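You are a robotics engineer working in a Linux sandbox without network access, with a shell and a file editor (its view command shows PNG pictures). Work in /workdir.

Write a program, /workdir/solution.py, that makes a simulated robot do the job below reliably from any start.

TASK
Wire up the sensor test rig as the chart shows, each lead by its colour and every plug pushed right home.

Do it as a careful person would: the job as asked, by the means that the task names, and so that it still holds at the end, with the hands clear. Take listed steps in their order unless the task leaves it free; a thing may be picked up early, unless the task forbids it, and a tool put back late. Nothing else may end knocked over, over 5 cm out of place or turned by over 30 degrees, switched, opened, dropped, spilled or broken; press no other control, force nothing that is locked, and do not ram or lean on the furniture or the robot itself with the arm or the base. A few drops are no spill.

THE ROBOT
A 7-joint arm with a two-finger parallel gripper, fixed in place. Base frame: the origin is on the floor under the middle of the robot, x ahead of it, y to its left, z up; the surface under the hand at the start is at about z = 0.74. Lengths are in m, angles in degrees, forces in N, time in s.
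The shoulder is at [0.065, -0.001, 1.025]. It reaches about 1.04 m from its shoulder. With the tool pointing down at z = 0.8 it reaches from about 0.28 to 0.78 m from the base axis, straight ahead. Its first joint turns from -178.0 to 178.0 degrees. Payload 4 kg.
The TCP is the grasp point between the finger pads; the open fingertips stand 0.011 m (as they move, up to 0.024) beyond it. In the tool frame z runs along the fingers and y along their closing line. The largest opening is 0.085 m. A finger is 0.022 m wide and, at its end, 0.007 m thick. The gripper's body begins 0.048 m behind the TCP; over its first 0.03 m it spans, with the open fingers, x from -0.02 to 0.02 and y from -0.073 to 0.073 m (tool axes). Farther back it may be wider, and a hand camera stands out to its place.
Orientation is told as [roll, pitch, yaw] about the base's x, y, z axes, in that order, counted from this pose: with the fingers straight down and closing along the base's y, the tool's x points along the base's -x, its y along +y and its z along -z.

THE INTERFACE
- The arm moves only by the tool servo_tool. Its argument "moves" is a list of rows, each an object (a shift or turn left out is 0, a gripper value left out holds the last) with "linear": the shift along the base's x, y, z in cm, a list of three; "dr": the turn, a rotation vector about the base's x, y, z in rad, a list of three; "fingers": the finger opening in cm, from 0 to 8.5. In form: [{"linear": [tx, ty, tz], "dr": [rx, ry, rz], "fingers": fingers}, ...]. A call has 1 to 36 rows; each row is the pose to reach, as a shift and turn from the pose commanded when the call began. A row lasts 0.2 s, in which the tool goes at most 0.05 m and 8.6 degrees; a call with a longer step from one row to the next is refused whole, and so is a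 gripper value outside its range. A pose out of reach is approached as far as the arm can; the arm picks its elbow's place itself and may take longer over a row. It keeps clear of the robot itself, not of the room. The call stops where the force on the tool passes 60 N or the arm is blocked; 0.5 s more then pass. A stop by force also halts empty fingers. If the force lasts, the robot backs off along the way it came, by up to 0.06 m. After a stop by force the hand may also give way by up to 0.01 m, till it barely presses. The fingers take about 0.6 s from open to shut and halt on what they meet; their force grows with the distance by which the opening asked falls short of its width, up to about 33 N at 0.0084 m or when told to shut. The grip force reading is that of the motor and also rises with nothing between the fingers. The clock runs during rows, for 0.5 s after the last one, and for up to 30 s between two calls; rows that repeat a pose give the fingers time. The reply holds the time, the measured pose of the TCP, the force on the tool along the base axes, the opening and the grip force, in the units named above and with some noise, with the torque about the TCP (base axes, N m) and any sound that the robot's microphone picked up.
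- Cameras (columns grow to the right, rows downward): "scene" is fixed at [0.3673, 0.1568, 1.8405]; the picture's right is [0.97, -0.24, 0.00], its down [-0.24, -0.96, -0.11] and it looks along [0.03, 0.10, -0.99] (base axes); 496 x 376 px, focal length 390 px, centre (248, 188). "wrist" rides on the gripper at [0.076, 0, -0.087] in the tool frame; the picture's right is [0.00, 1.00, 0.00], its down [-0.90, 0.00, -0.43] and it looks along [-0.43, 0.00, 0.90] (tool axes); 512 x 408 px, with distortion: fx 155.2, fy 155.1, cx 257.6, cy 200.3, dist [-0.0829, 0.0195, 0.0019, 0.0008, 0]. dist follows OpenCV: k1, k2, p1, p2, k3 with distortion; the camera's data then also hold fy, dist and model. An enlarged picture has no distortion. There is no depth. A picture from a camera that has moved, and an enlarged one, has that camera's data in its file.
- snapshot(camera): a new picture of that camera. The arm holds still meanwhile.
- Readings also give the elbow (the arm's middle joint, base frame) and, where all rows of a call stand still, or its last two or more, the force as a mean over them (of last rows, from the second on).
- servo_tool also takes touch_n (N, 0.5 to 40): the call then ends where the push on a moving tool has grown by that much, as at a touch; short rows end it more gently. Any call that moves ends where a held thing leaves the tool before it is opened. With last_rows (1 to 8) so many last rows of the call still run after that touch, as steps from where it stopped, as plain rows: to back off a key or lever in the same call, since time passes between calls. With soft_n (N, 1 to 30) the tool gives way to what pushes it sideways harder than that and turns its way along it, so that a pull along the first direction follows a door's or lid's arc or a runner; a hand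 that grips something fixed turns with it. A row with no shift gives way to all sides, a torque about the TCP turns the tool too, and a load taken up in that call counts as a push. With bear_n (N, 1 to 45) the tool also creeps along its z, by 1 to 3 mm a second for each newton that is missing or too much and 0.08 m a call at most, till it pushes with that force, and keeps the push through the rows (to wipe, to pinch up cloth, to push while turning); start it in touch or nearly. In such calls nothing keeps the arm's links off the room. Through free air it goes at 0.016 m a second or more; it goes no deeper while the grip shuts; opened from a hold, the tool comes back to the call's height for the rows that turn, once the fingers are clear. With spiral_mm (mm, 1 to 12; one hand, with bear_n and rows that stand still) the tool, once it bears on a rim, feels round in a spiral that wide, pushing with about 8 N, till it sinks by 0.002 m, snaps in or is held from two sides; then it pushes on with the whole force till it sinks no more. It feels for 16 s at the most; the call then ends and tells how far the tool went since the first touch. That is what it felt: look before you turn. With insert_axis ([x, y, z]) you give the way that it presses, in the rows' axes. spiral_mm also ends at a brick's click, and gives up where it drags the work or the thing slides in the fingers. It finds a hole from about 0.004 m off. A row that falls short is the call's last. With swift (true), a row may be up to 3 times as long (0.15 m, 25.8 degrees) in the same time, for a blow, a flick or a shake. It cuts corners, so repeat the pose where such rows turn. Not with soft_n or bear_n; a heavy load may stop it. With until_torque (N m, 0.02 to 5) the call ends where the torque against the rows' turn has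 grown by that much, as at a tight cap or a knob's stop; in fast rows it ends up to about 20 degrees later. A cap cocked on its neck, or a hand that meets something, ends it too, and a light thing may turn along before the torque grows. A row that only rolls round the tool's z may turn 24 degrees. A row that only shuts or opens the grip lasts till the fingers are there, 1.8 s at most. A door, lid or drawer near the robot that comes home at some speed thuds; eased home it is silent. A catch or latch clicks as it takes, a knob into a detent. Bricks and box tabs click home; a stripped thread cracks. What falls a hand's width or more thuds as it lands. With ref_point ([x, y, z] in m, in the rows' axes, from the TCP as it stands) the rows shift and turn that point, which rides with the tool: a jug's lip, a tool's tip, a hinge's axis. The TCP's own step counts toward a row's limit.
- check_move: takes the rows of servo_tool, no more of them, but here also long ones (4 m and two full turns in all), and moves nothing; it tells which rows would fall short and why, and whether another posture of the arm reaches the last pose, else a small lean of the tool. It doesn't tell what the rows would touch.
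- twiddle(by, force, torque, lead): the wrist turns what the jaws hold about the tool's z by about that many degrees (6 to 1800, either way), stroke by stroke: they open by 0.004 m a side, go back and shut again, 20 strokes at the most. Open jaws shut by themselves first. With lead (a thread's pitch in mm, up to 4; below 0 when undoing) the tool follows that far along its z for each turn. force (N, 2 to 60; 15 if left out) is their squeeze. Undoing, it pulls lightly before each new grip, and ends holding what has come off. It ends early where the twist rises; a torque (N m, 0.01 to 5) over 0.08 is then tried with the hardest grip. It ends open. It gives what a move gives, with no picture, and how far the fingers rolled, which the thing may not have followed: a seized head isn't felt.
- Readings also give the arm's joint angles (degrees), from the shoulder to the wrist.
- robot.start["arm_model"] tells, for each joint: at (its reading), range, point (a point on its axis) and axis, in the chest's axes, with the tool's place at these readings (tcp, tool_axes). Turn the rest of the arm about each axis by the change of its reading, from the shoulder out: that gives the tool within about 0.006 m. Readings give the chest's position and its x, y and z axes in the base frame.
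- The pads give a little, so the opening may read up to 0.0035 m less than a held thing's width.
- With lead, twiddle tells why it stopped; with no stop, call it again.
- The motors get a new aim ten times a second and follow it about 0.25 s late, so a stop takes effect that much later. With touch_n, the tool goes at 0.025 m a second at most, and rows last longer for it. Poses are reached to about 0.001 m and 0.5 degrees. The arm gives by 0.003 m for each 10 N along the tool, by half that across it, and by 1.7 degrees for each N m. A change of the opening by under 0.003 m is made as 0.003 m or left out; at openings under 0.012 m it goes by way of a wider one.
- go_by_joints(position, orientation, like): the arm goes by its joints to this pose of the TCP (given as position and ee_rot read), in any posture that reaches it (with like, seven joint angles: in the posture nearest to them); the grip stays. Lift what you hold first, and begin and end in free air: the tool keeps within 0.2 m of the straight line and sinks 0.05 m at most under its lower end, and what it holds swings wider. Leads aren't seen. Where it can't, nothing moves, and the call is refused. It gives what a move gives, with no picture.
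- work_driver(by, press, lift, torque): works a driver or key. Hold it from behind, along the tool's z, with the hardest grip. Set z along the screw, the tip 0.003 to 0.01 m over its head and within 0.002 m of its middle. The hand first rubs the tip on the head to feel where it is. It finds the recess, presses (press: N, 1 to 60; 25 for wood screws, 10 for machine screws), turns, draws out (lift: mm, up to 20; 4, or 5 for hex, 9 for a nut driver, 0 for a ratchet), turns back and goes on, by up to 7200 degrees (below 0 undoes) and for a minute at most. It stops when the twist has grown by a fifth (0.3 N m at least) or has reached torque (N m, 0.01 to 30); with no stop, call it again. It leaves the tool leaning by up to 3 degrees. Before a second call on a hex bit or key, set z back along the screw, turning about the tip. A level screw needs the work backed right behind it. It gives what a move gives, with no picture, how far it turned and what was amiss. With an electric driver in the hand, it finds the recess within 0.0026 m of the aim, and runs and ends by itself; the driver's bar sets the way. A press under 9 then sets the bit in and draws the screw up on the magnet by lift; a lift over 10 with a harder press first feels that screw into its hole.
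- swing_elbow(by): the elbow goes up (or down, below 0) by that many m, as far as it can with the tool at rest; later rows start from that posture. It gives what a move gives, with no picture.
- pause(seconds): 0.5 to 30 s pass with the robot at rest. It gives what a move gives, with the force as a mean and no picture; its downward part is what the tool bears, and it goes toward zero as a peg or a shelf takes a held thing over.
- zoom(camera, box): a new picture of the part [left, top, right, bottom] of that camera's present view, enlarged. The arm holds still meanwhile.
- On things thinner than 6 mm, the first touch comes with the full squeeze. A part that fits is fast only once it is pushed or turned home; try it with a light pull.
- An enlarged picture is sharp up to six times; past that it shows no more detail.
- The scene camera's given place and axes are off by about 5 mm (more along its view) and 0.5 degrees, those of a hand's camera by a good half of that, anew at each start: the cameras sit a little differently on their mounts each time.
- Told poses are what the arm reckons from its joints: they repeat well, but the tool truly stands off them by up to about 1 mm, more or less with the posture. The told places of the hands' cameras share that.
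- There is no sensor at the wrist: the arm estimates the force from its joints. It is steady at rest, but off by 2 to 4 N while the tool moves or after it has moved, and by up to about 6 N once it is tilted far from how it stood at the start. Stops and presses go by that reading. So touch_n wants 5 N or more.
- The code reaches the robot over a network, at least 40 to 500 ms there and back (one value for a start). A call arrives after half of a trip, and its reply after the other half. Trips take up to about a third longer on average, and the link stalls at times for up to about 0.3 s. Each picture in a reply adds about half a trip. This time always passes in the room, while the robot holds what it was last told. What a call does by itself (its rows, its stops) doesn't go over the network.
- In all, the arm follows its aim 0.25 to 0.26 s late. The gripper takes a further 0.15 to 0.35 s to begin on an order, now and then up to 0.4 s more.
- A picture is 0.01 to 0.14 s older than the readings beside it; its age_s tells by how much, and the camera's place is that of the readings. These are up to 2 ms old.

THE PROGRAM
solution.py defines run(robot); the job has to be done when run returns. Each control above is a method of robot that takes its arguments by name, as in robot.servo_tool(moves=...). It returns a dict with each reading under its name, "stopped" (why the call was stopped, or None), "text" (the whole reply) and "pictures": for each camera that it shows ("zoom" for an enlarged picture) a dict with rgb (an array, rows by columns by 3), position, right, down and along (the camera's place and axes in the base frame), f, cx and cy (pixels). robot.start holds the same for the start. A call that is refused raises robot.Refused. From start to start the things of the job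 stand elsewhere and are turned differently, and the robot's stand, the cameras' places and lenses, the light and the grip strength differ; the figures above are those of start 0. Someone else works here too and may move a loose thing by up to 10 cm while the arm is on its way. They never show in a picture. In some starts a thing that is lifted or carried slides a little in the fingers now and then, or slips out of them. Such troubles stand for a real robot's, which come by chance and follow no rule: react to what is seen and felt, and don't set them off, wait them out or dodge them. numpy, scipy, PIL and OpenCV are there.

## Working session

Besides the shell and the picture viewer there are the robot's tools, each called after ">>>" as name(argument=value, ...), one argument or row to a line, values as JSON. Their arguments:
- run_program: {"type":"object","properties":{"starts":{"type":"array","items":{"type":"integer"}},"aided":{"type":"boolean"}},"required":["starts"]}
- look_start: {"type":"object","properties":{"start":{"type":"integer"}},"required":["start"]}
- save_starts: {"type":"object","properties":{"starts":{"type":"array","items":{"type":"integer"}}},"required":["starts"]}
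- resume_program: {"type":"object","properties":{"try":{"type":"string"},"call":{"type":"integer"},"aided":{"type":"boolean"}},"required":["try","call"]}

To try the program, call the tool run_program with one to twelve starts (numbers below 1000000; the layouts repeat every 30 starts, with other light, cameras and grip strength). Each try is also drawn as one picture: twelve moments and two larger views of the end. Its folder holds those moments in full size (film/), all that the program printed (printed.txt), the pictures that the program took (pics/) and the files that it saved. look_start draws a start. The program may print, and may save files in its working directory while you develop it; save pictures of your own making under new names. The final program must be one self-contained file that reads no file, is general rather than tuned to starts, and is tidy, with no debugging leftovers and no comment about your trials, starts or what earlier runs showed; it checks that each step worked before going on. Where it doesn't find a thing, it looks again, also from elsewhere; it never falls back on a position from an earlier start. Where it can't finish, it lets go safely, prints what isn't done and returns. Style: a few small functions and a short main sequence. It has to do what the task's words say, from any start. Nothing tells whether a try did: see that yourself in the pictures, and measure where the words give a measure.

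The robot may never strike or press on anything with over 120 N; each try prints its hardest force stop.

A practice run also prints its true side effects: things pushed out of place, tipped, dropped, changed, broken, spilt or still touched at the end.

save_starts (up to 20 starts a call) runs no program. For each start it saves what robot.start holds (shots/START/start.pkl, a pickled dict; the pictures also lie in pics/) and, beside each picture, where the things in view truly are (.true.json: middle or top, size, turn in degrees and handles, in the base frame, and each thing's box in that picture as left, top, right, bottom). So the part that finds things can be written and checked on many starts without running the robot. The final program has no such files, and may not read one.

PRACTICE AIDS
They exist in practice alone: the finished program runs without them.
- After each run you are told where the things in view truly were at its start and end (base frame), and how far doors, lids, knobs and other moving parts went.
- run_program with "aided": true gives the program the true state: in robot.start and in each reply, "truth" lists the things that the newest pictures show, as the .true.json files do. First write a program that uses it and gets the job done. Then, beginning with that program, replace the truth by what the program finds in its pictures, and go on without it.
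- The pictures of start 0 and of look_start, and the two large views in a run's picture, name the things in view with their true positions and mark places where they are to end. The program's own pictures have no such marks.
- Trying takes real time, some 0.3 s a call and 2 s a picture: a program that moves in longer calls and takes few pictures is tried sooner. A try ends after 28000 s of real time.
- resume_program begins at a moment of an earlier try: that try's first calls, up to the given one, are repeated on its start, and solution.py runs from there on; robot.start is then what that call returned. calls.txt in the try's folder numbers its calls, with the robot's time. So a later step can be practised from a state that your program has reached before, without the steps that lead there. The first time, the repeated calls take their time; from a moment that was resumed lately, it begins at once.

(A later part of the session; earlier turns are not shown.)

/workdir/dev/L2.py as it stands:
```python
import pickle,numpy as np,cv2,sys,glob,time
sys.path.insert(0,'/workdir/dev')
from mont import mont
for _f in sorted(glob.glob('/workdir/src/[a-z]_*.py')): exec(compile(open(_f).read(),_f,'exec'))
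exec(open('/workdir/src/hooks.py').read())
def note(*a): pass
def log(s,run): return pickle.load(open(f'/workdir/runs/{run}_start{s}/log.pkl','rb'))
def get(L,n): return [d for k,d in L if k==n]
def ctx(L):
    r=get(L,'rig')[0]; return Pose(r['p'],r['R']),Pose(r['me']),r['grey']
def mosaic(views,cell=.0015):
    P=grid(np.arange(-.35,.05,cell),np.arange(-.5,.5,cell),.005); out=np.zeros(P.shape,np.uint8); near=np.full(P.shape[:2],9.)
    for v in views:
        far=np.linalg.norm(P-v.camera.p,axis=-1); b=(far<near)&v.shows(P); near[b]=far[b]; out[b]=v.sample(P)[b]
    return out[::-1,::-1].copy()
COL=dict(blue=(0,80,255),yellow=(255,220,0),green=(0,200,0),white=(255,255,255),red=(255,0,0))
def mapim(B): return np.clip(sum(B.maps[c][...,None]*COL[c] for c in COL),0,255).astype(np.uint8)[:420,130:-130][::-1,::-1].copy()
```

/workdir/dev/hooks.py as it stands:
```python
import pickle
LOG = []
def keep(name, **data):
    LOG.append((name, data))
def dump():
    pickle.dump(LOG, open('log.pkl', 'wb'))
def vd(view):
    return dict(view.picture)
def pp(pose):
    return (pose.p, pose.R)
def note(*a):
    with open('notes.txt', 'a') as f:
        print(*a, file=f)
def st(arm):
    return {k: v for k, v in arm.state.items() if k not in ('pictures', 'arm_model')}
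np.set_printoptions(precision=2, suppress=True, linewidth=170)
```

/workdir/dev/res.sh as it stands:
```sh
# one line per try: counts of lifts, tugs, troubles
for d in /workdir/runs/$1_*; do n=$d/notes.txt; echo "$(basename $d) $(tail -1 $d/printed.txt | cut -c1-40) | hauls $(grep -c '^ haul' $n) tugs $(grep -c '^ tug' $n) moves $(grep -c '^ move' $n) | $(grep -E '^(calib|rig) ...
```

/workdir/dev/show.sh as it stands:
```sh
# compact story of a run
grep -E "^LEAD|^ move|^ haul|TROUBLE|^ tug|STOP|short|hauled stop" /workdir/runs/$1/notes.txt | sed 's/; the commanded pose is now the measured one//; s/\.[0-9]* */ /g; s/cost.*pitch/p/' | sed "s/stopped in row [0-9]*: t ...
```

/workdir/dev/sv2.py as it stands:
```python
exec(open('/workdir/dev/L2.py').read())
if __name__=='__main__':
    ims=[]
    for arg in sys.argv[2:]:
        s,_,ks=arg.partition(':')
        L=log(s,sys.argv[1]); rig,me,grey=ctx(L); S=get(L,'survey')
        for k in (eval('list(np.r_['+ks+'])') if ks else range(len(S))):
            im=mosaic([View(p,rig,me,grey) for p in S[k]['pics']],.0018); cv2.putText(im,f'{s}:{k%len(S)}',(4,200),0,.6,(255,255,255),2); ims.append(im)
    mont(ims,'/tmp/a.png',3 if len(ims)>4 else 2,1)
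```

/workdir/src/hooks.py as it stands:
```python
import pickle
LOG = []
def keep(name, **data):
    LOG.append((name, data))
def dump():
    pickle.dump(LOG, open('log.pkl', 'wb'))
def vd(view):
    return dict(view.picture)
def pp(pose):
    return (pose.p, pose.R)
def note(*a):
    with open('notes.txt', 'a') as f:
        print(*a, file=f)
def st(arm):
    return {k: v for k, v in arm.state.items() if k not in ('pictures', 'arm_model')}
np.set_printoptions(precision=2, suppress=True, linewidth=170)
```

>>> run_program(
  starts=[19,49,37,38,39,40,41,42,43,44,46,48],
  aided=true,
)

```text
start 19: the program ran to its end; ended at 1664 s after 549 calls; force stops 0; side effects: none; picture: runs/026_start19/film.png
truly, at the start (base frame, m): blue lead middle [0.426, -0.005, 0.741]; blue plug middle [0.42, 0.117, 0.746], turned -24.0 degrees; blue plug middle [0.517, 0.08, 0.744], turned -22.0 degrees; yellow lead middle [0.293, 0.309, 0.743]; yellow plug middle [0.361, 0.415, 0.746], turned -57.0 degrees; yellow plug middle [0.418, 0.328, 0.746], turned -57.0 degrees; green lead middle [0.426, 0.117, 0.744]; green plug middle [0.47, 0.236, 0.746], turned -45.0 degrees; green plug middle [0.543, 0.162, 0.746], turned -45.0 degrees; white lead middle [0.374, 0.102, 0.745]; white plug middle [0.383, 0.227, 0.744], turned -28.0 degrees; white plug middle [0.473, 0.176, 0.744], turned -30.0 degrees; red lead middle [0.586, -0.084, 0.743]; red plug middle [0.551, 0.036, 0.745], turned -8.0 degrees; red plug middle [0.654, 0.021, 0.745], turned -8.0 degrees; wiring chart middle [0.733, 0.506, 0.873], turned -52.0 degrees
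truly, at the end (base frame, m): blue lead middle [0.326, 0.335, 0.764]; blue plug middle [0.329, 0.478, 0.782], turned -45.0 degrees; blue plug middle [0.471, 0.336, 0.782], turned -45.0 degrees; yellow lead middle [0.371, 0.284, 0.761]; yellow plug middle [0.402, 0.41, 0.782], turned -45.0 degrees; yellow plug middle [0.501, 0.311, 0.782], turned -45.0 degrees; green lead middle [0.51, 0.147, 0.76]; green plug middle [0.53, 0.282, 0.782], turned -45.0 degrees; green plug middle [0.643, 0.169, 0.782], turned -45.0 degrees; white lead middle [0.551, 0.111, 0.76]; white plug middle [0.556, 0.251, 0.782], turned -44.0 degrees; white plug middle [0.696, 0.111, 0.781], turned -45.0 degrees; red lead middle [0.602, 0.069, 0.766]; red plug middle [0.584, 0.223, 0.783], turned -45.0 degrees; red plug middle [0.757, 0.05, 0.782], turned -45.0 degrees; parcel tape roll middle [1.025, -0.205, 0.764], turned 135.0 degrees
All ten plugs are home.

start 49: the program ran to its end; ended at 3859 s after 1125 calls; force stops 0; side effects: none; picture: runs/026_start49/film.png
truly, at the start (base frame, m): blue lead middle [0.426, -0.005, 0.741]; blue plug middle [0.42, 0.117, 0.746], turned -24.0 degrees; blue plug middle [0.517, 0.08, 0.744], turned -22.0 degrees; yellow lead middle [0.293, 0.309, 0.743]; yellow plug middle [0.361, 0.415, 0.746], turned -57.0 degrees; yellow plug middle [0.418, 0.328, 0.746], turned -57.0 degrees; green lead middle [0.426, 0.117, 0.744]; green plug middle [0.47, 0.236, 0.746], turned -45.0 degrees; green plug middle [0.543, 0.162, 0.746], turned -45.0 degrees; white lead middle [0.374, 0.102, 0.745]; white plug middle [0.383, 0.227, 0.744], turned -28.0 degrees; white plug middle [0.473, 0.176, 0.744], turned -30.0 degrees; red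 lead middle [0.586, -0.084, 0.743]; red plug middle [0.551, 0.036, 0.745], turned -8.0 degrees; red plug middle [0.654, 0.021, 0.745], turned -8.0 degrees; wiring chart middle [0.734, 0.506, 0.873], turned -52.0 degrees
truly, at the end (base frame, m): blue lead middle [0.328, 0.334, 0.76]; blue plug middle [0.329, 0.478, 0.782], turned -45.0 degrees; blue plug middle [0.471, 0.337, 0.782], turned -45.0 degrees; yellow lead middle [0.371, 0.285, 0.761]; yellow plug middle [0.402, 0.409, 0.782], turned -45.0 degrees; yellow plug middle [0.501, 0.31, 0.783], turned -45.0 degrees; green lead middle [0.508, 0.149, 0.762]; green plug middle [0.53, 0.282, 0.782], turned -45.0 degrees; green plug middle [0.643, 0.169, 0.783], turned -45.0 degrees; white lead middle [0.553, 0.108, 0.761]; white plug middle [0.556, 0.252, 0.782], turned -45.0 degrees; white plug middle [0.696, 0.112, 0.782], turned -46.0 degrees; red lead middle [0.604, 0.071, 0.756]; red plug middle [0.584, 0.223, 0.781], turned -45.0 degrees; red plug middle [0.757, 0.05, 0.782], turned -45.0 degrees; parcel tape roll middle [1.025, -0.205, 0.764], turned 135.0 degrees
All ten plugs are home.

start 37: the program ran to its end; ended at 1647 s after 517 calls; force stops 0; side effects: none; picture: runs/026_start37/film.png
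truly, at the start (base frame, m): blue lead middle [0.436, 0.139, 0.743]; blue plug middle [0.514, 0.246, 0.744], turned -64.0 degrees; blue plug middle [0.55, 0.145, 0.744], turned -49.0 degrees; yellow lead middle [0.205, 0.368, 0.743]; yellow plug middle [0.269, 0.476, 0.746], turned -55.0 degrees; yellow plug middle [0.329, 0.391, 0.746], turned -55.0 degrees; green lead middle [0.415, 0.146, 0.744]; green plug middle [0.469, 0.259, 0.746], turned -50.0 degrees; green plug middle [0.537, 0.18, 0.746], turned -51.0 degrees; white lead middle [0.298, 0.274, 0.743]; white plug middle [0.379, 0.369, 0.744], turned -65.0 degrees; white plug middle [0.423, 0.274, 0.744], turned -65.0 degrees; red lead middle [0.678, -0.087, 0.743]; red plug middle [0.644, 0.033, 0.745], turned -9.0 degrees; red plug middle [0.747, 0.017, 0.745], turned -9.0 degrees
truly, at the end (base frame, m): blue lead middle [0.327, 0.335, 0.763]; blue plug middle [0.329, 0.478, 0.782], turned -45.0 degrees; blue plug middle [0.471, 0.336, 0.782], turned -45.0 degrees; yellow lead middle [0.374, 0.282, 0.759]; yellow plug middle [0.402, 0.409, 0.781], turned -45.0 degrees; yellow plug middle [0.501, 0.31, 0.782], turned -45.0 degrees; green lead middle [0.508, 0.15, 0.76]; green plug middle [0.53, 0.282, 0.782], turned -45.0 degrees; green plug middle [0.643, 0.169, 0.782], turned -45.0 degrees; white lead middle [0.552, 0.109, 0.763]; white plug middle [0.556, 0.252, 0.783], turned -45.0 degrees; white plug middle [0.696, 0.112, 0.782], turned -45.0 degrees; red lead middle [0.604, 0.069, 0.762]; red plug middle [0.584, 0.224, 0.782], turned -45.0 degrees; red plug middle [0.757, 0.05, 0.782], turned -45.0 degrees; red log book middle [1.057, 0.187, 0.749], turned -53.0 degrees
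All ten plugs are home.

start 38: the program ran to its end; ended at 1316 s after 477 calls; force stops 0; side effects: none; picture: runs/026_start38/film.png
truly, at the start (base frame, m): blue lead middle [0.421, 0.171, 0.745]; blue plug middle [0.428, 0.301, 0.744], turned -24.0 degrees; blue plug middle [0.524, 0.236, 0.745], turned -26.0 degrees; yellow lead middle [0.225, 0.289, 0.743]; yellow plug middle [0.195, 0.411, 0.746], turned -11.0 degrees; yellow plug middle [0.297, 0.392, 0.746], turned -10.0 degrees; green lead middle [0.356, 0.215, 0.743]; green plug middle [0.407, 0.33, 0.746], turned -46.0 degrees; green plug middle [0.477, 0.252, 0.746], turned -48.0 degrees; white lead middle [0.3, 0.36, 0.743]; white plug middle [0.327, 0.481, 0.744], turned -38.0 degrees; white plug middle [0.41, 0.418, 0.744], turned -38.0 degrees; red lead middle [0.524, 0.13, 0.743]; red plug middle [0.607, 0.222, 0.745], turned -67.0 degrees; red plug middle [0.649, 0.127, 0.745], turned -66.0 degrees
truly, at the end (base frame, m): blue lead middle [0.291, 0.442, 0.761]; blue plug middle [0.294, 0.584, 0.782], turned -45.0 degrees; blue plug middle [0.436, 0.443, 0.782], turned -45.0 degrees; yellow lead middle [0.336, 0.39, 0.761]; yellow plug middle [0.367, 0.516, 0.782], turned -45.0 degrees; yellow plug middle [0.466, 0.416, 0.782], turned -45.0 degrees; green lead middle [0.473, 0.255, 0.759]; green plug middle [0.494, 0.388, 0.782], turned -45.0 degrees; green plug middle [0.607, 0.275, 0.782], turned -45.0 degrees; white lead middle [0.515, 0.214, 0.763]; white plug middle [0.52, 0.358, 0.782], turned -45.0 degrees; white plug middle [0.659, 0.216, 0.782], turned -46.0 degrees; red lead middle [0.568, 0.175, 0.762]; red plug middle [0.549, 0.33, 0.782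], turned -45.0 degrees; red plug middle [0.722, 0.156, 0.782], turned -45.0 degrees; wiring chart middle [0.721, 0.49, 0.873], turned -45.0 degrees
All ten plugs are home.

start 39: the program ran to its end; ended at 1473 s after 479 calls; force stops 0; side effects: none; picture: runs/026_start39/film.png
truly, at the start (base frame, m): blue lead middle [0.505, 0.082, 0.743]; blue plug middle [0.549, 0.198, 0.744], turned -46.0 degrees; blue plug middle [0.622, 0.124, 0.744], turned -46.0 degrees; yellow lead middle [0.07, 0.376, 0.743]; yellow plug middle [0.172, 0.45, 0.746], turned -78.0 degrees; yellow plug middle [0.193, 0.349, 0.746], turned -78.0 degrees; green lead middle [0.331, 0.254, 0.743]; green plug middle [0.378, 0.375, 0.746], turned -46.0 degrees; green plug middle [0.446, 0.294, 0.746], turned -39.0 degrees; white lead middle [0.383, 0.185, 0.744]; white plug middle [0.38, 0.309, 0.744], turned -23.0 degrees; white plug middle [0.476, 0.268, 0.744], turned -23.0 degrees; red lead middle [0.593, 0.003, 0.743]; red plug middle [0.658, 0.11, 0.745], turned -56.0 degrees; red plug middle [0.716, 0.024, 0.745], turned -56.0 degrees
truly, at the end (base frame, m): blue lead middle [0.293, 0.369, 0.761]; blue plug middle [0.294, 0.513, 0.782], turned -45.0 degrees; blue plug middle [0.436, 0.372, 0.782], turned -45.0 degrees; yellow lead middle [0.336, 0.319, 0.761]; yellow plug middle [0.367, 0.445, 0.781], turned -45.0 degrees; yellow plug middle [0.466, 0.346, 0.782], turned -45.0 degrees; green lead middle [0.472, 0.185, 0.761]; green plug middle [0.494, 0.317, 0.781], turned -45.0 degrees; green plug middle [0.607, 0.204, 0.782], turned -45.0 degrees; white lead middle [0.517, 0.145, 0.762]; white plug middle [0.521, 0.287, 0.782], turned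 -45.0 degrees; white plug middle [0.661, 0.147, 0.782], turned -45.0 degrees; red lead middle [0.567, 0.105, 0.761]; red plug middle [0.549, 0.259, 0.782], turned -45.0 degrees; red plug middle [0.722, 0.086, 0.782], turned -45.0 degrees; wiring chart middle [0.742, 0.406, 0.873], turned -47.0 degrees
All ten plugs are home.

start 40: the program ran to its end; ended at 4316 s after 1364 calls; force stops 0; side effects: none; picture: runs/026_start40/film.png
truly, at the start (base frame, m): blue lead middle [0.376, -0.317, 0.743]; blue plug middle [0.486, -0.258, 0.744], turned -87.0 degrees; blue plug middle [0.492, -0.362, 0.744], turned -86.0 degrees; yellow lead middle [0.339, 0.126, 0.743]; yellow plug middle [0.403, 0.235, 0.746], turned -55.0 degrees; yellow plug middle [0.463, 0.15, 0.746], turned -55.0 degrees; green lead middle [0.373, -0.142, 0.744]; green plug middle [0.479, -0.075, 0.746], turned -82.0 degrees; green plug middle [0.495, -0.178, 0.746], turned -82.0 degrees; white lead middle [0.364, -0.056, 0.743]; white plug middle [0.486, -0.03, 0.744], turned -103.0 degrees; white plug middle [0.462, -0.132, 0.744], turned -103.0 degrees; red lead middle [0.263, -0.325, 0.743]; red plug middle [0.383, -0.289, 0.746], turned -97.0 degrees; red plug middle [0.368, -0.392, 0.745], turned -98.0 degrees
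truly, at the end (base frame, m): blue lead middle [0.417, 0.056, 0.764]; blue plug middle [0.521, -0.045, 0.782], turned -90.0 degrees; yellow lead middle [0.413, -0.012, 0.761]; yellow plug middle [0.524, 0.055, 0.782], turned -90.0 degrees; yellow plug middle [0.524, -0.085, 0.782], turned -90.0 degrees; green lead middle [0.416, -0.204, 0.763]; green plug middle [0.524, -0.125, 0.782], turned -90.0 degrees; green plug middle [0.524, -0.285, 0.782], turned -91.0 degrees; white lead middle [0.375, -0.114, 0.753]; white plug middle [0.521, -0.165, 0.782], turned -90.0 degrees; white plug middle [0.38, -0.184, 0.751], turned -33.0 degrees; red lead middle [0.425, -0.327, 0.76]; red plug middle [0.521, -0.205, 0.781], turned -89.0 degrees; red plug middle [0.521, -0.45, 0.782], turned -91.0 degrees; parcel tape roll middle [0.53, -0.82, 0.764], turned 90.0 degrees; red log book middle [0.83, -0.565, 0.749], turned -98.0 degrees
Not done: RECEIVER

start 41: the program ran to its end; ended at 1652 s after 549 calls; force stops 0; side effects: none; picture: runs/026_start41/film.png
truly, at the start (base frame, m): blue lead middle [0.443, 0.122, 0.744]; blue plug middle [0.457, 0.245, 0.744], turned -32.0 degrees; blue plug middle [0.546, 0.191, 0.744], turned -32.0 degrees; yellow lead middle [0.185, 0.294, 0.741]; yellow plug middle [0.265, 0.392, 0.746], turned -64.0 degrees; yellow plug middle [0.311, 0.298, 0.746], turned -64.0 degrees; green lead middle [0.43, 0.217, 0.743]; green plug middle [0.471, 0.336, 0.746], turned -44.0 degrees; green plug middle [0.547, 0.264, 0.746], turned -44.0 degrees; white lead middle [0.314, 0.306, 0.743]; white plug middle [0.338, 0.428, 0.744], turned -36.0 degrees; white plug middle [0.423, 0.367, 0.744], turned -36.0 degrees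; red lead middle [0.64, 0.034, 0.743]; red plug middle [0.735, 0.115, 0.745], turned -74.0 degrees; red plug middle [0.764, 0.015, 0.745], turned -74.0 degrees
truly, at the end (base frame, m): blue lead middle [0.327, 0.405, 0.763]; blue plug middle [0.329, 0.549, 0.782], turned -45.0 degrees; blue plug middle [0.471, 0.407, 0.782], turned -45.0 degrees; yellow lead middle [0.372, 0.354, 0.76]; yellow plug middle [0.402, 0.48, 0.782], turned -45.0 degrees; yellow plug middle [0.501, 0.381, 0.782], turned -45.0 degrees; green lead middle [0.506, 0.222, 0.761]; green plug middle [0.53, 0.353, 0.782], turned -45.0 degrees; green plug middle [0.643, 0.24, 0.782], turned -45.0 degrees; white lead middle [0.552, 0.18, 0.764]; white plug middle [0.556, 0.323, 0.782], turned -45.0 degrees; white plug middle [0.696, 0.182, 0.783], turned -45.0 degrees; red lead middle [0.603, 0.139, 0.763]; red plug middle [0.584, 0.294, 0.783], turned -45.0 degrees; red plug middle [0.757, 0.121, 0.782], turned -45.0 degrees; parcel tape roll middle [1.025, -0.134, 0.764], turned 135.0 degrees
All ten plugs are home.

start 42: the program ran to its end; ended at 1731 s after 601 calls; force stops 0; side effects: none; picture: runs/026_start42/film.png
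truly, at the start (base frame, m): blue lead middle [0.43, 0.142, 0.743]; blue plug middle [0.473, 0.258, 0.744], turned -45.0 degrees; blue plug middle [0.546, 0.185, 0.744], turned -45.0 degrees; yellow lead middle [0.175, 0.333, 0.742]; yellow plug middle [0.199, 0.457, 0.746], turned -35.0 degrees; yellow plug middle [0.284, 0.397, 0.746], turned -35.0 degrees; green lead middle [0.473, 0.215, 0.748]; green plug middle [0.546, 0.302, 0.746], turned -55.0 degrees; green plug middle [0.606, 0.217, 0.746], turned -55.0 degrees; white lead middle [0.315, 0.328, 0.742]; white plug middle [0.362, 0.449, 0.744], turned -52.0 degrees; white plug middle [0.426, 0.367, 0.744], turned -52.0 degrees; red lead middle [0.693, -0.047, 0.743]; red plug middle [0.709, 0.077, 0.745], turned -32.0 degrees; red plug middle [0.797, 0.021, 0.745], turned -32.0 degrees
truly, at the end (base frame, m): blue lead middle [0.327, 0.404, 0.764]; blue plug middle [0.329, 0.549, 0.782], turned -45.0 degrees; blue plug middle [0.471, 0.407, 0.782], turned -45.0 degrees; yellow lead middle [0.371, 0.355, 0.761]; yellow plug middle [0.402, 0.48, 0.782], turned -45.0 degrees; yellow plug middle [0.501, 0.381, 0.782], turned -45.0 degrees; green lead middle [0.498, 0.236, 0.763]; green plug middle [0.53, 0.353, 0.782], turned -45.0 degrees; green plug middle [0.643, 0.24, 0.782], turned -45.0 degrees; white lead middle [0.56, 0.174, 0.759]; white plug middle [0.556, 0.322, 0.782], turned -45.0 degrees; white plug middle [0.696, 0.182, 0.782], turned -45.0 degrees; red lead middle [0.601, 0.14, 0.765]; red plug middle [0.584, 0.294, 0.782], turned -46.0 degrees; red plug middle [0.757, 0.121, 0.782], turned -45.0 degrees; wiring chart middle [0.762, 0.479, 0.873], turned -57.0 degrees
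All ten plugs are home.

start 43: the program ran to its end; ended at 1634 s after 493 calls; force stops 0; side effects: none; picture: runs/026_start43/film.png
truly, at the start (base frame, m): blue lead middle [0.464, -0.001, 0.744]; blue plug middle [0.466, 0.121, 0.745], turned -28.0 degrees; blue plug middle [0.561, 0.08, 0.744], turned -26.0 degrees; yellow lead middle [0.234, 0.354, 0.743]; yellow plug middle [0.329, 0.437, 0.746], turned -73.0 degrees; yellow plug middle [0.359, 0.338, 0.746], turned -73.0 degrees; green lead middle [0.438, 0.095, 0.743]; green plug middle [0.486, 0.208, 0.746], turned -50.0 degrees; green plug middle [0.557, 0.14, 0.746], turned -43.0 degrees; white lead middle [0.464, 0.144, 0.743]; white plug middle [0.467, 0.27, 0.744], turned -31.0 degrees; white plug middle [0.561, 0.219, 0.744], turned -23.0 degrees; red lead middle [0.593, -0.017, 0.743]; red plug middle [0.65, 0.094, 0.745], turned -52.0 degrees; red plug middle [0.714, 0.012, 0.745], turned -52.0 degrees
truly, at the end (base frame, m): blue lead middle [0.362, 0.299, 0.763]; blue plug middle [0.365, 0.443, 0.782], turned -45.0 degrees; blue plug middle [0.506, 0.301, 0.782], turned -45.0 degrees; yellow lead middle [0.411, 0.244, 0.761]; yellow plug middle [0.438, 0.374, 0.782], turned -45.0 degrees; yellow plug middle [0.537, 0.275, 0.782], turned -45.0 degrees; green lead middle [0.543, 0.115, 0.76]; green plug middle [0.565, 0.247, 0.782], turned -45.0 degrees; green plug middle [0.678, 0.134, 0.782], turned -45.0 degrees; white lead middle [0.588, 0.072, 0.764]; white plug middle [0.59, 0.215, 0.783], turned -45.0 degrees; white plug middle [0.731, 0.076, 0.782], turned -45.0 degrees; red lead middle [0.639, 0.033, 0.761]; red plug middle [0.62, 0.188, 0.781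], turned -45.0 degrees; red plug middle [0.793, 0.015, 0.782], turned -45.0 degrees; parcel tape roll middle [1.061, -0.24, 0.764], turned 135.0 degrees
All ten plugs are home.

start 44: the program ran to its end; ended at 1480 s after 485 calls; force stops 0; side effects: none; picture: runs/026_start44/film.png
truly, at the start (base frame, m): blue lead middle [0.365, -0.181, 0.744]; blue plug middle [0.47, -0.105, 0.744], turned -76.0 degrees; blue plug middle [0.48, -0.21, 0.744], turned -74.0 degrees; yellow lead middle [0.35, 0.091, 0.743]; yellow plug middle [0.433, 0.188, 0.746], turned -64.0 degrees; yellow plug middle [0.475, 0.092, 0.746], turned -58.0 degrees; green lead middle [0.367, -0.125, 0.744]; green plug middle [0.465, -0.051, 0.746], turned -80.0 degrees; green plug middle [0.493, -0.15, 0.746], turned -77.0 degrees; white lead middle [0.315, -0.035, 0.744]; white plug middle [0.37, 0.071, 0.745], turned -57.0 degrees; white plug middle [0.444, -0.009, 0.744], turned -57.0 degrees; red lead middle [0.323, -0.283, 0.744]; red plug middle [0.425, -0.213, 0.745], turned -81.0 degrees; red plug middle [0.444, -0.316, 0.745], turned -80.0 degrees
truly, at the end (base frame, m): blue lead middle [0.417, 0.106, 0.763]; blue plug middle [0.521, 0.205, 0.782], turned -90.0 degrees; blue plug middle [0.521, 0.005, 0.782], turned -90.0 degrees; yellow lead middle [0.413, 0.034, 0.761]; yellow plug middle [0.524, 0.105, 0.782], turned -90.0 degrees; yellow plug middle [0.524, -0.035, 0.782], turned -90.0 degrees; green lead middle [0.415, -0.153, 0.761]; green plug middle [0.524, -0.075, 0.782], turned -90.0 degrees; green plug middle [0.524, -0.235, 0.782], turned -90.0 degrees; white lead middle [0.417, -0.213, 0.764]; white plug middle [0.521, -0.115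, 0.782], turned -90.0 degrees; white plug middle [0.521, -0.313, 0.783], turned -91.0 degrees; red lead middle [0.425, -0.277, 0.762]; red plug middle [0.521, -0.155, 0.782], turned -90.0 degrees; red plug middle [0.521, -0.4, 0.782], turned -90.0 degrees; parcel tape roll middle [0.53, -0.77, 0.764], turned 90.0 degrees
All ten plugs are home.

start 46: the program ran to its end; ended at 1650 s after 489 calls; force stops 0; side effects: none; picture: runs/026_start46/film.png
truly, at the start (base frame, m): blue lead middle [0.521, 0.01, 0.743]; blue plug middle [0.564, 0.126, 0.744], turned -45.0 degrees; blue plug middle [0.637, 0.053, 0.744], turned -45.0 degrees; yellow lead middle [0.189, 0.327, 0.743]; yellow plug middle [0.246, 0.44, 0.746], turned -51.0 degrees; yellow plug middle [0.311, 0.359, 0.746], turned -51.0 degrees; green lead middle [0.377, 0.144, 0.743]; green plug middle [0.424, 0.261, 0.746], turned -46.0 degrees; green plug middle [0.495, 0.185, 0.746], turned -46.0 degrees; white lead middle [0.281, 0.124, 0.742]; white plug middle [0.321, 0.243, 0.744], turned -43.0 degrees; white plug middle [0.395, 0.17, 0.744], turned -42.0 degrees; red lead middle [0.643, -0.121, 0.743]; red plug middle [0.649, 0.003, 0.745], turned -28.0 degrees; red plug middle [0.741, -0.045, 0.745], turned -28.0 degrees
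truly, at the end (base frame, m): blue lead middle [0.327, 0.334, 0.764]; blue plug middle [0.329, 0.478, 0.782], turned -45.0 degrees; blue plug middle [0.471, 0.336, 0.782], turned -45.0 degrees; yellow lead middle [0.376, 0.279, 0.761]; yellow plug middle [0.402, 0.41, 0.782], turned -45.0 degrees; yellow plug middle [0.501, 0.31, 0.782], turned -45.0 degrees; green lead middle [0.51, 0.147, 0.761]; green plug middle [0.53, 0.282, 0.782], turned -45.0 degrees; green plug middle [0.643, 0.169, 0.782], turned -45.0 degrees; white lead middle [0.553, 0.108, 0.763]; white plug middle [0.556, 0.251, 0.783], turned -45.0 degrees; white plug middle [0.696, 0.112, 0.783], turned -45.0 degrees; red lead middle [0.603, 0.069, 0.761]; red plug middle [0.584, 0.224, 0.782], turned -45.0 degrees; red plug middle [0.757, 0.05, 0.782], turned -45.0 degrees; red log book middle [1.057, 0.187, 0.749], turned -53.0 degrees
All ten plugs are home.

start 48: the program ran to its end; ended at 1449 s after 487 calls; force stops 0; side effects: none; picture: runs/026_start48/film.png
truly, at the start (base frame, m): blue lead middle [0.488, 0.044, 0.744]; blue plug middle [0.531, 0.16, 0.745], turned -44.0 degrees; blue plug middle [0.605, 0.087, 0.744], turned -46.0 degrees; yellow lead middle [0.348, 0.277, 0.743]; yellow plug middle [0.352, 0.403, 0.746], turned -26.0 degrees; yellow plug middle [0.445, 0.357, 0.746], turned -26.0 degrees; green lead middle [0.484, 0.152, 0.743]; green plug middle [0.54, 0.266, 0.746], turned -51.0 degrees; green plug middle [0.606, 0.185, 0.746], turned -50.0 degrees; white lead middle [0.457, 0.177, 0.744]; white plug middle [0.481, 0.299, 0.744], turned -38.0 degrees; white plug middle [0.566, 0.238, 0.744], turned -37.0 degrees; red lead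 middle [0.594, -0.082, 0.742]; red plug middle [0.688, 0.0, 0.745], turned -74.0 degrees; red plug middle [0.717, -0.1, 0.745], turned -74.0 degrees
truly, at the end (base frame, m): blue lead middle [0.398, 0.334, 0.763]; blue plug middle [0.4, 0.478, 0.782], turned -45.0 degrees; blue plug middle [0.542, 0.337, 0.782], turned -45.0 degrees; yellow lead middle [0.446, 0.28, 0.761]; yellow plug middle [0.473, 0.41, 0.782], turned -45.0 degrees; yellow plug middle [0.572, 0.31, 0.782], turned -45.0 degrees; green lead middle [0.578, 0.151, 0.761]; green plug middle [0.6, 0.282, 0.782], turned -45.0 degrees; green plug middle [0.714, 0.169, 0.782], turned -45.0 degrees; white lead middle [0.623, 0.109, 0.763]; white plug middle [0.627, 0.252, 0.782], turned -45.0 degrees; white plug middle [0.766, 0.112, 0.783], turned -45.0 degrees; red lead middle [0.673, 0.069, 0.764]; red plug middle [0.655, 0.223, 0.782], turned -45.0 degrees; red plug middle [0.828, 0.05, 0.782], turned -45.0 degrees; parcel tape roll middle [1.096, -0.205, 0.764], turned 135.0 degrees
All ten plugs are home.
```

```bash
cd /workdir; sh dev/res.sh 026 | cut -c1-420; sh dev/show.sh 026_start40 300 | sed 's/LEAD //; s/^ *1 //; s/TROUBLE the/T:/' | cut -c1-170
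```

```text
026_start19 All ten plugs are home. | hauls 4 tugs 0 moves 14 | 2.25 10  z 740.23 | 
026_start37 All ten plugs are home. | hauls 4 tugs 0 moves 14 | 2.103 10  z 740.01 |  2 something is in the way of the fingers at the blue plug;
026_start38 All ten plugs are home. | hauls 3 tugs 0 moves 13 | 2.266 10  z 738.51 | 
026_start39 All ten plugs are home. | hauls 2 tugs 0 moves 13 | 1.944 10  z 740.06 | 
026_start40 Not done: RECEIVER | hauls 16 tugs 11 moves 36 | 2.317 10  z 739.86 |  1 the fingers did not close on the green plug's sides; 1 the fingers did not close on the lead; 17 the fingers did not close on the white plug's sides; 1 the lead could not be taken all the way; 2 the white plug is no longer where it was;
026_start41 All ten plugs are home. | hauls 4 tugs 0 moves 15 | 1.958 10  z 739.85 | 
026_start42 All ten plugs are home. | hauls 4 tugs 0 moves 13 | 2.087 10  z 740.84 | 
026_start43 All ten plugs are home. | hauls 5 tugs 0 moves 11 | 2.205 10  z 739.59 | 
026_start44 All ten plugs are home. | hauls 4 tugs 0 moves 12 | 2.274 10  z 739.81 | 
026_start46 All ten plugs are home. | hauls 3 tugs 0 moves 13 | 1.74 10  z 739.53 | 
026_start48 All ten plugs are home. | hauls 3 tugs 0 moves 13 | 1.919 10  z 739.31 | 
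026_start49 All ten plugs are home. | hauls 10 tugs 1 moves 20 | 2.108 10  z 739.65 |  2 something is in the way of the fingers at the yellow plug; 1 the fingers did not close on the yellow plug's sides;

green True -0  | haul [-233 -22 ] 92 -> [-265 -400 ] 90 t 121  |
red True 0  | move red [-138 -165 ] -5 -> [-45 -40 ] p 15 t 180  |
blue True 0  | haul [-227 -181 ] 71 -> [-265 460 ] 90 t 260  |
green True -0  | haul [-288 -382 ] 69 -> [-265 -400 ] 90 t 357  |
green True -0  | haul [-281 -421 ] 100 -> [-265 -400 ] 90 t 412  |
red False None | move red [-44 -37 ] 5 -> DC IN p 15 t 489  |
red False None | move red [-154 -273 ] -40 -> BATTERY p 15 t 572  |
white False None | move white [-57 -7 ] -10 -> [ -45 -190 ] p 15 t 655  |
white False None | move white [-33 95 ] 30 -> USB 2 p 15 t 736  |
white False None | move white [ -42 -194 ] -20 -> RECEIVER p 15 t 822  |
green False -0  | move green [-146 -353 ] -15 -> [ -45 -180 ] p 15 t 904  |
green False None | move green [-144 -449 ] -40 -> [ -45 -250 ] p 15 t 986  |
green False None | move green [ -45 -179 ] -10 -> LAN 2 p 15 t 1067  |
green False None | tug green [ -45 -246 ] 0 0 | haul [-171 -112 ] -109 -> [-241 -63 ] -109 t 1173  |  hauled TOUCH 0 [ 4 -0 0 ] [-192 -96 51 ] | T: lead could not be take
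green False None | move green [ -46 -237 ] -25 -> [ -45 -160 ] p 5 t 1258  | T: fingers did not close on the green plug's sides |
green False None | tug green [ -46 -243 ] 0 0 | haul [-103 -210 ] -33 -> [-173 -161 ] -33 t 1322  |
green False None | move green [-118 -200 ] -35 -> [ -45 -160 ] p 0 t 1391  |
green False None | move green [ -44 -159 ] 0 -> RADIO p 15 t 1465  |
yellow False None | move yellow [-63 279 ] 35 -> [-45 90 ] p 15 t 1554  |
yellow False None | move yellow [-123 364 ] 40 -> SCANNER p 15 t 1652  |
yellow False None | move yellow [-42 88 ] -10 -> LAN 1 p 15 t 1740  |
blue False 0  | haul [-264 446 ] 108 -> [-265 280 ] 90 t 1821  |
blue False None | move blue [-89 343 ] -10 -> CAMERA p 15 t 1894  |
blue False None | move blue [-73 231 ] 10 -> USB 1 p 15 t 1976  |
white False None | tug white [  -4 -236 ] 0 0 | haul [ -68 -213 ] -35 -> [-138 -165 ] -35 t 2166  |  hauled TOUCH 0 [0 2 5 ] [-138 -165 27 ] |
white False None | move white [ -76 -196 ] -25 -> RECEIVER p 15 t 2237  | T: fingers did not close on the white plug's sides |
white False None | move white [ -78 -193 ] -25 -> RECEIVER p 15 t 2361  | T: fingers did not close on the white plug's sides |
white False None | move white [ -79 -199 ] -30 -> [ -45 -240 ] p 0 t 2485  | T: fingers did not close on the white plug's sides |
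white False None | tug white [ -82 -206 ] 0 0 | haul [-187 -124 ] -36 -> [-257 -83 ] -36 t 2550  |
white False None | move white [-227 -128 ] -65 -> RECEIVER p 5 t 2620  | T: fingers did not close on the white plug's sides |
white False None | move white [-232 -124 ] -65 -> RECEIVER p 5 t 2693  | T: fingers did not close on the white plug's sides |
white False None | move white [-236 -125 ] -65 -> [ -45 -240 ] p 0 t 2769  | T: fingers did not close on the white plug's sides |
white False None | tug white [-239 -130 ] 0 0 | haul [-260 -60 ] -91 -> [-200 -34 ] -91 t 2842  |
white False None | move white [-199 -109 ] -85 -> [ -45 -130 ] p 15 t 2909  | T: fingers did not close on the white plug's sides |
white False None | move white [-195 -107 ] -75 -> RECEIVER p 15 t 2973  | T: white plug is no longer where it was |
white False None | move white [-195 -107 ] -75 -> [ -45 -130 ] p 5 t 3040  | T: white plug is no longer where it was |
white False None | tug white [-195 -107 ] 0 0 | haul [-212 -35 ] -87 -> [-152 -14 ] -87 t 3097  |
white False None | tug white [-166 -74 ] 0 0 | haul [-198 -29 ] -74 -> [-138 -14 ] -74 t 3221  |
white False None | move white [-117 -74 ] -70 -> [ -45 -130 ] p 15 t 3293  | T: fingers did not close on the white plug's sides |
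white False None | move white [-120 -75 ] -70 -> [ -45 -130 ] p 15 t 3355  | T: fingers did not close on the white plug's sides |
white False None | move white [-124 -76 ] -70 -> [ -45 -130 ] p 5 t 3418  | T: fingers did not close on the white plug's sides |
white False None | tug white [-128 -75 ] 0 0 | haul [-158 -7 ] -64 -> [-228 7 ] -64 t 3480  |
white False None | move white [-172 -34 ] -30 -> [ -45 -240 ] p 0 t 3631  | T: fingers did not close on the white plug's sides |
white False None | move white [-156 -52 ] -35 -> [ -45 -240 ] p 0 t 3695  | T: fingers did not close on the white plug's sides |
white False None | move white [-157 -61 ] -45 -> [ -45 -240 ] p 0 t 3766  | T: fingers did not close on the white plug's sides |
white False None | tug white [-161 -62 ] 0 0 | haul [-209 -7 ] -62 -> [-149 5 ] -62 t 3836  | T: fingers did not close on the lead |
white False None | tug white [-160 -61 ] 0 0 | haul [-170 -52 ] -45 -> [-110 -39 ] -45 t 3897  |
white False None | move white [-95 -44 ] -35 -> RECEIVER p 15 t 3965  | T: fingers did not close on the white plug's sides |
white False None | move white [-94 -44 ] -30 -> RECEIVER p 15 t 4035  | T: fingers did not close on the white plug's sides |
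white False None | move white [-97 -46 ] -30 -> [ -45 -240 ] p 0 t 4105  | T: fingers did not close on the white plug's sides |
white False None | tug white [-100 -49 ] 0 0 | haul [-167 -6 ] -41 -> [-237 3 ] -41 t 4173  |
white False None | move white [-140 -61 ] -25 -> RECEIVER p 15 t 4225  | T: fingers did not close on the white plug's sides |
```

```bash
cd /workdir; python dev/sv2.py 026 40:9:21,24:30; grep -E "^  (grip|seat|push)" runs/026_start40/notes.txt | sed 's/stopped in row [0-9]*: the force on the tool changed.*got/TOUCH/' | awk '/grip/{printf "%s ", $2} /seat/{printf "\n%s ", $0}' | cut -c1-150 | head -36; sh dev/show.sh 026_start49 300 | sed 's/LEAD //; s/^ *1 //; s/TROUBLE the/T:/' | cut -c1-150
```

```text
0.0112 0.0109 
  seat DC IN 0.84 [-0.16 -0.28  0.  ] 0.0109 
  seat BATTERY 0.86 [-0.07  0.07  0.  ] 0.016 0.016 
  seat USB 2 0.86 [0.06 0.28 0.  ] 0.016 
  seat RECEIVER 0.88 [0.37 0.18 0.  ] 0.0141 0.0141 0.0141 
  seat LAN 2 0.75 [ 0.66 -0.47  0.  ] 0.0032 0.0141 0.0141 
  seat RADIO 0.78 [ 0.84 -0.05  0.  ] 0.0141 0.0141 
  seat SCANNER 0.77 [ 0.48 -0.48  0.  ] 0.0141 
  seat LAN 1 0.76 [0.59 0.18 0.  ] 0.016 
  seat CAMERA 0.75 [ 0.63 -0.6   0.  ] 0.016 
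  seat USB 1 0.75 [0.93 0.04 0.  ] 
  seat CAMERA 0.76 [ 1.2  -0.62  0.  ] 
  seat SCANNER 0.78 [ 0.36 -0.59  0.  ] 
  seat USB 1 0.74 [ 0.73 -0.23  0.  ] 
  seat LAN 1 0.76 [0.71 0.17 0.  ] 
  seat LAN 2 0.77 [ 0.69 -0.46  0.  ] 
  seat USB 2 0.89 [ 0.56 -0.16  0.  ] 
  seat DC IN 0.82 [ 0.08 -0.05  0.  ] 
  seat RADIO 0.78 [ 1.11 -0.26  0.  ] 
  seat RECEIVER 0.33 [0.64 0.04 0.  ] 
  seat BATTERY 0.86 [0.32 0.21 0.  ] 0.0091 
  seat USB 2 0.89 [ 0.39 -0.01  0.  ] 
  seat RECEIVER 0.5 [ 0.31 -0.46  0.  ] 0.0088 
  seat USB 2 0.89 [ 0.51 -0.    0.  ] 
  seat RECEIVER 0.5 [ 0.22 -0.22  0.  ] 0.0091 0.0091 0.0091 0.0091 0.0091 
  seat USB 2 0.9 [ 0.34 -0.28  0.  ] 
  seat RECEIVER 0.51 [ 0.16 -0.37  0.  ] 0.0091 0.0091 0.0091 
  seat CAMERA 0.77 [ 0.99 -0.6   0.  ] 
  seat SCANNER 0.78 [ 0.34 -0.31  0.  ] 
  seat USB 1 0.76 [ 0.69 -0.08  0.  ] 
  seat LAN 1 0.75 [0.26 0.02 0.  ] 
  seat LAN 2 0.76 [ 0.4 -0.4  0. ] 
  seat USB 2 0.88 [ 0.29 -0.02  0.  ] 
  seat DC IN 0.82 [-0.11 -0.12  0.  ] 
  seat RADIO 0.79 [ 1.   -0.01  0.  ] 
  seat RECEIVER 0.5 [-0.03 -0.45  0.  ] 

red True -0  | haul [-286 -339 ] -58 -> [-265 -320 ] -90 t 139  |
blue True 0  | move blue [-193 -34 ] 20 -> [-45 70 ] p 0 t 230  |
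yellow True 0  | haul [-229 204 ] 68 -> [-265 360 ] 90 t 329  |
green True 0  | move green [-74 10 ] 0 -> [-45 180 ] p 15 t 401  |
green True 0  | haul [-220 73 ] 81 -> [-265 360 ] 90 t 480  |
red True -0  | haul [-286 -323 ] 106 -> [-265 -320 ] 90 t 651  |
white True 0  | move white [-139 69 ] 20 -> [-45 160 ] p 0 t 786  |
white True 0  | haul [-251 107 ] 54 -> [-265 160 ] 90 t 962  |
blue True 0  | haul [-258 2 ] 42 -> [-265 40 ] 90 t 1130  |
red False None | move red [-113 -364 ] 10 -> BATTERY p 15 t 1301  |
red False None | move red [-110 -265 ] -15 -> DC IN p 15 t 1446  |
white True -0  | haul [-269 156 ] 86 -> [-265 -140 ] 90 t 1592  |
blue False None | move blue [-92 76 ] -15 -> [-45 260 ] p 15 t 1732  |
blue False None | move blue [-96 -21 ] -35 -> USB 1 p 15 t 1912  |
blue False None | move blue [-44 264 ] 20 -> CAMERA p 15 t 2094  |
yellow False 0  | move yellow [-101 400 ] -20 -> [-45 420 ] p 0 t 2275  | T: fingers did not close on the yellow plug's sides |
yellow False 0  | move yellow [-100 400 ] -20 -> [-45 420 ] p 0 t 2444  | TROUBLE something is in the way of the fingers at the yellow plug |
yellow False 0  | move yellow [-99 402 ] -15 -> [-45 420 ] p 0 t 2606  | TROUBLE something is in the way of the fingers at the yellow plug |
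yellow False 0  | tug yellow [-100 403 ] 0 0 | haul [-170 421 ] -12 -> [-240 371 ] -12 t 2770  |
yellow False 0  | haul [-285 309 ] 163 -> [-265 180 ] 90 t 2941  |
yellow False None | move yellow [-66 209 ] -10 -> SCANNER p 15 t 3016  |
yellow False None | move yellow [-78 131 ] 5 -> LAN 1 p 15 t 3101  |
white False None | move white [ -72 -161 ] 15 -> RECEIVER p 15 t 3184  |
white False None | move white [ -66 -103 ] 15 -> [-45 -40 ] p 0 t 3249  |
white False None | move white [-42 -34 ] 20 -> USB 2 p 25 t 3327  |
green False -0  | haul [-273 359 ] 85 -> [-265 -180 ] 90 t 3412  |
green False None | move green [ -91 -140 ] -20 -> [-45 0 ] p 0 t 3494  |
green False None | move green [-46 2 ] 5 -> LAN 2 p 15 t 3590  |
green False None | move green [ -63 -207 ] -25 -> [ -45 -160 ] p 0 t 3671  |
green False None | move green [ -44 -161 ] -5 -> RADIO p 15 t 3724  |
```

View /tmp/a.png

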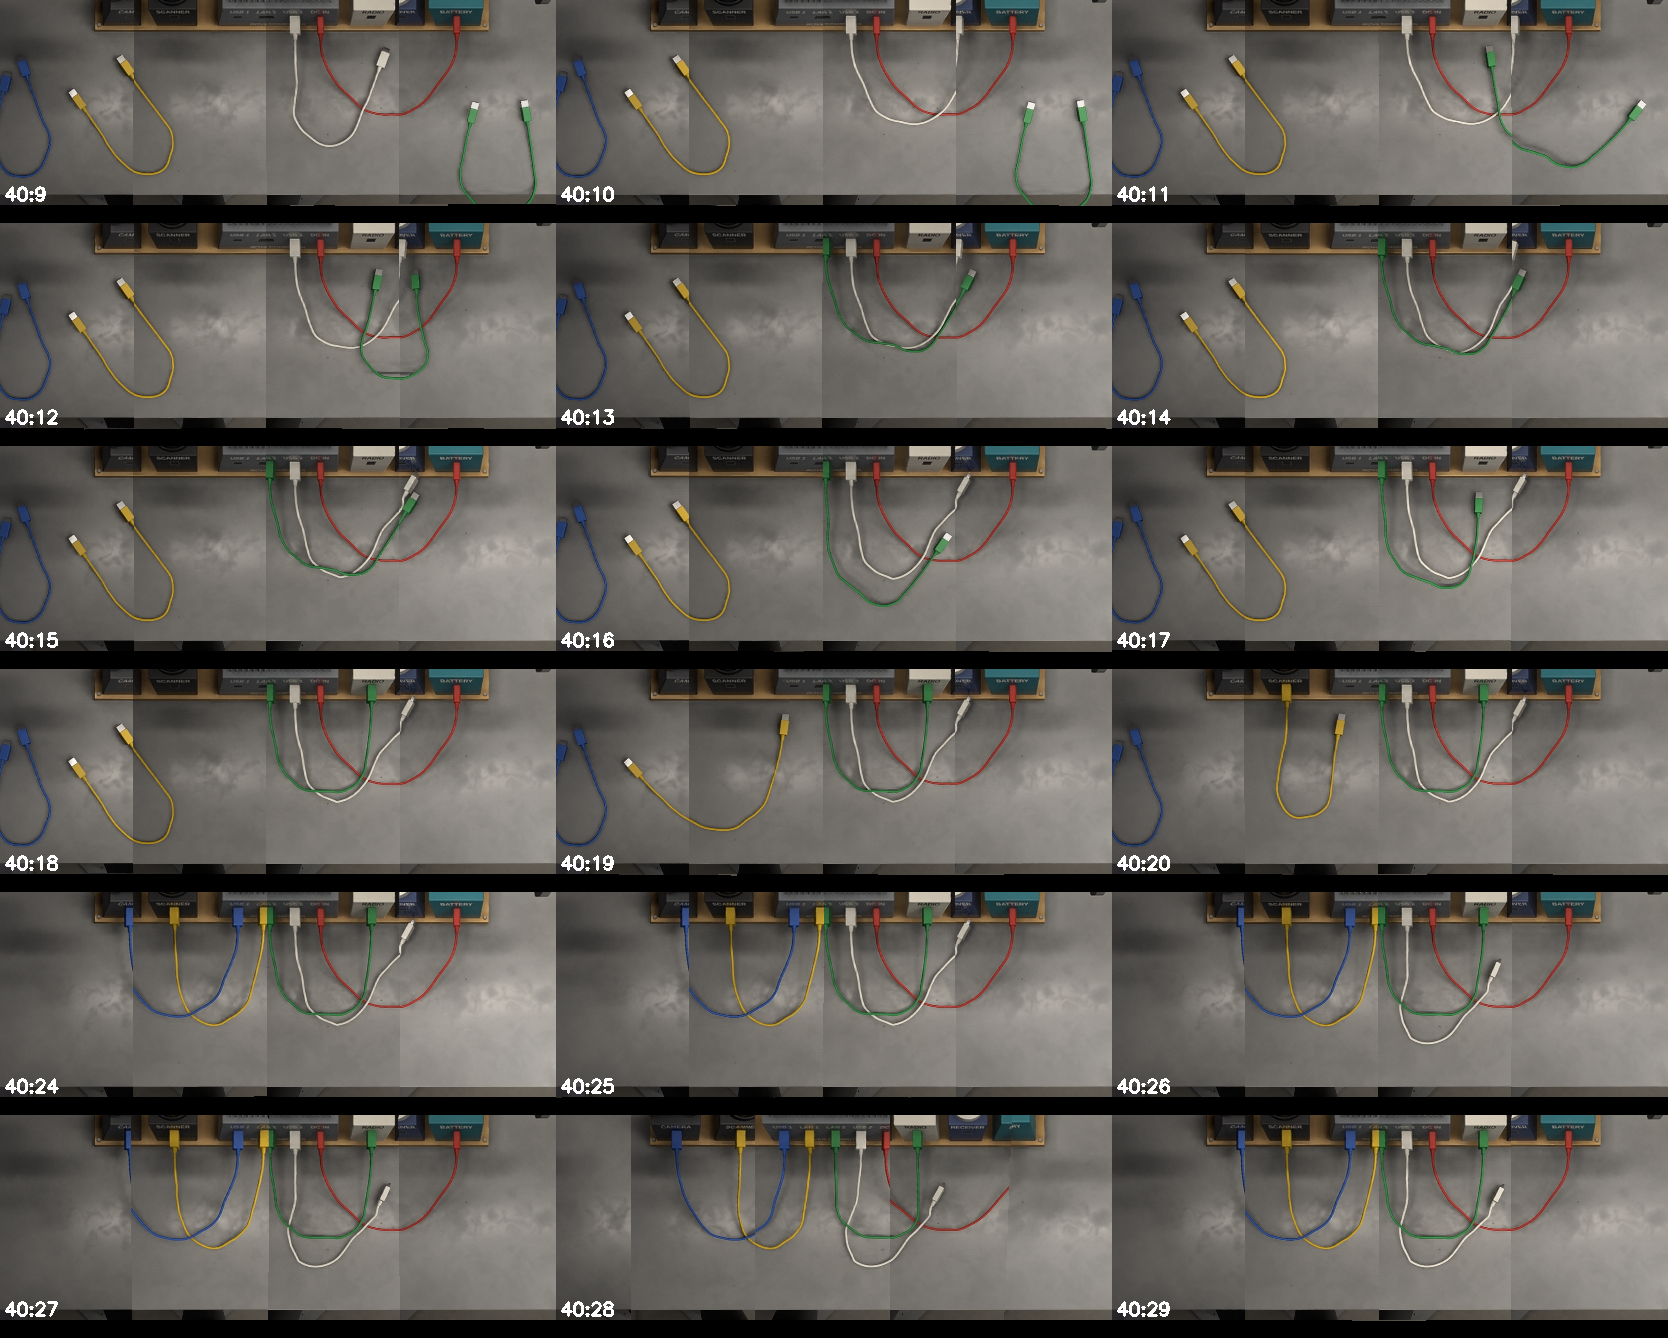

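```bash
cd /workdir; cat rbuild.sh dev/resume_tail.py; awk '$2>2195 && $2<2250' runs/026_start40/calls.txt | cut -c1-70; grep -c "^loose \['" runs/026_start49/notes.txt; grep "^loose \['" runs/026_start49/notes.txt | head -3 | cut -c1-260
```

```text
cd /workdir; cat src/[a-z]_*.py src/hooks.py $2 > solution.py; sed "s/START/$1/" dev/resume_tail.py >> solution.py

class Resumed:
    def __init__(self, robot):
        import glob
        self._r = robot
        st0 = dict(robot.start)
        s = pickle.load(open('/workdir/shots/START/start.pkl', 'rb'))
        self.start = {**s, **{k: v for k, v in st0.items() if k not in ('pictures', 'arm_model')}}
        if 'position' not in st0:
            self.start.update({k: v for k, v in robot.pause(seconds=0.5).items() if k != 'pictures'})
    def __getattr__(self, name):
        return getattr(self._r, name)
_run = run
def run(robot):
    _run(Resumed(robot))
679 2206.7 s go_by_joints
680 2209.6 s servo_tool
681 2209.8 s zoom
682 2212.5 s servo_tool
683 2212.7 s zoom
684 2215.2 s servo_tool
685 2215.4 s zoom
686 2217.8 s servo_tool
687 2234.2 s go_by_joints
688 2237.3 s servo_tool
689 2237.6 s zoom
690 2241.5 s servo_tool
30
loose ['SCANNER', 'LAN 1'] b0.94(-47,66,10) b0.91(-146,-134,-5) y0.81(-102,401,-20) g0.96(-72,392,-5) g0.93(-62,342,15) w0.97(-112,-31,15) w0.88(-137,67,15) r0.96(-128,-259,-20) r0.93(-78,-372,-0)
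loose ['SCANNER', 'LAN 1'] b0.97(-147,-133,-5) b0.95(-47,69,15) y0.76(-102,401,-20) g0.95(-62,350,20) g0.89(-72,389,-5) w0.94(-138,71,20) w0.92(-111,-32,15) r0.94(-78,-372,-0) r0.91(-128,-259,-20)
loose ['SCANNER', 'LAN 1'] b0.95(-47,66,10) b0.91(-146,-134,-5) y0.83(-101,401,-20) g0.96(-63,342,15) g0.94(-72,392,-5) w0.96(-111,-31,15) w0.89(-137,67,15) r0.95(-113,-264,-10) r0.92(-114,-365,10)
```

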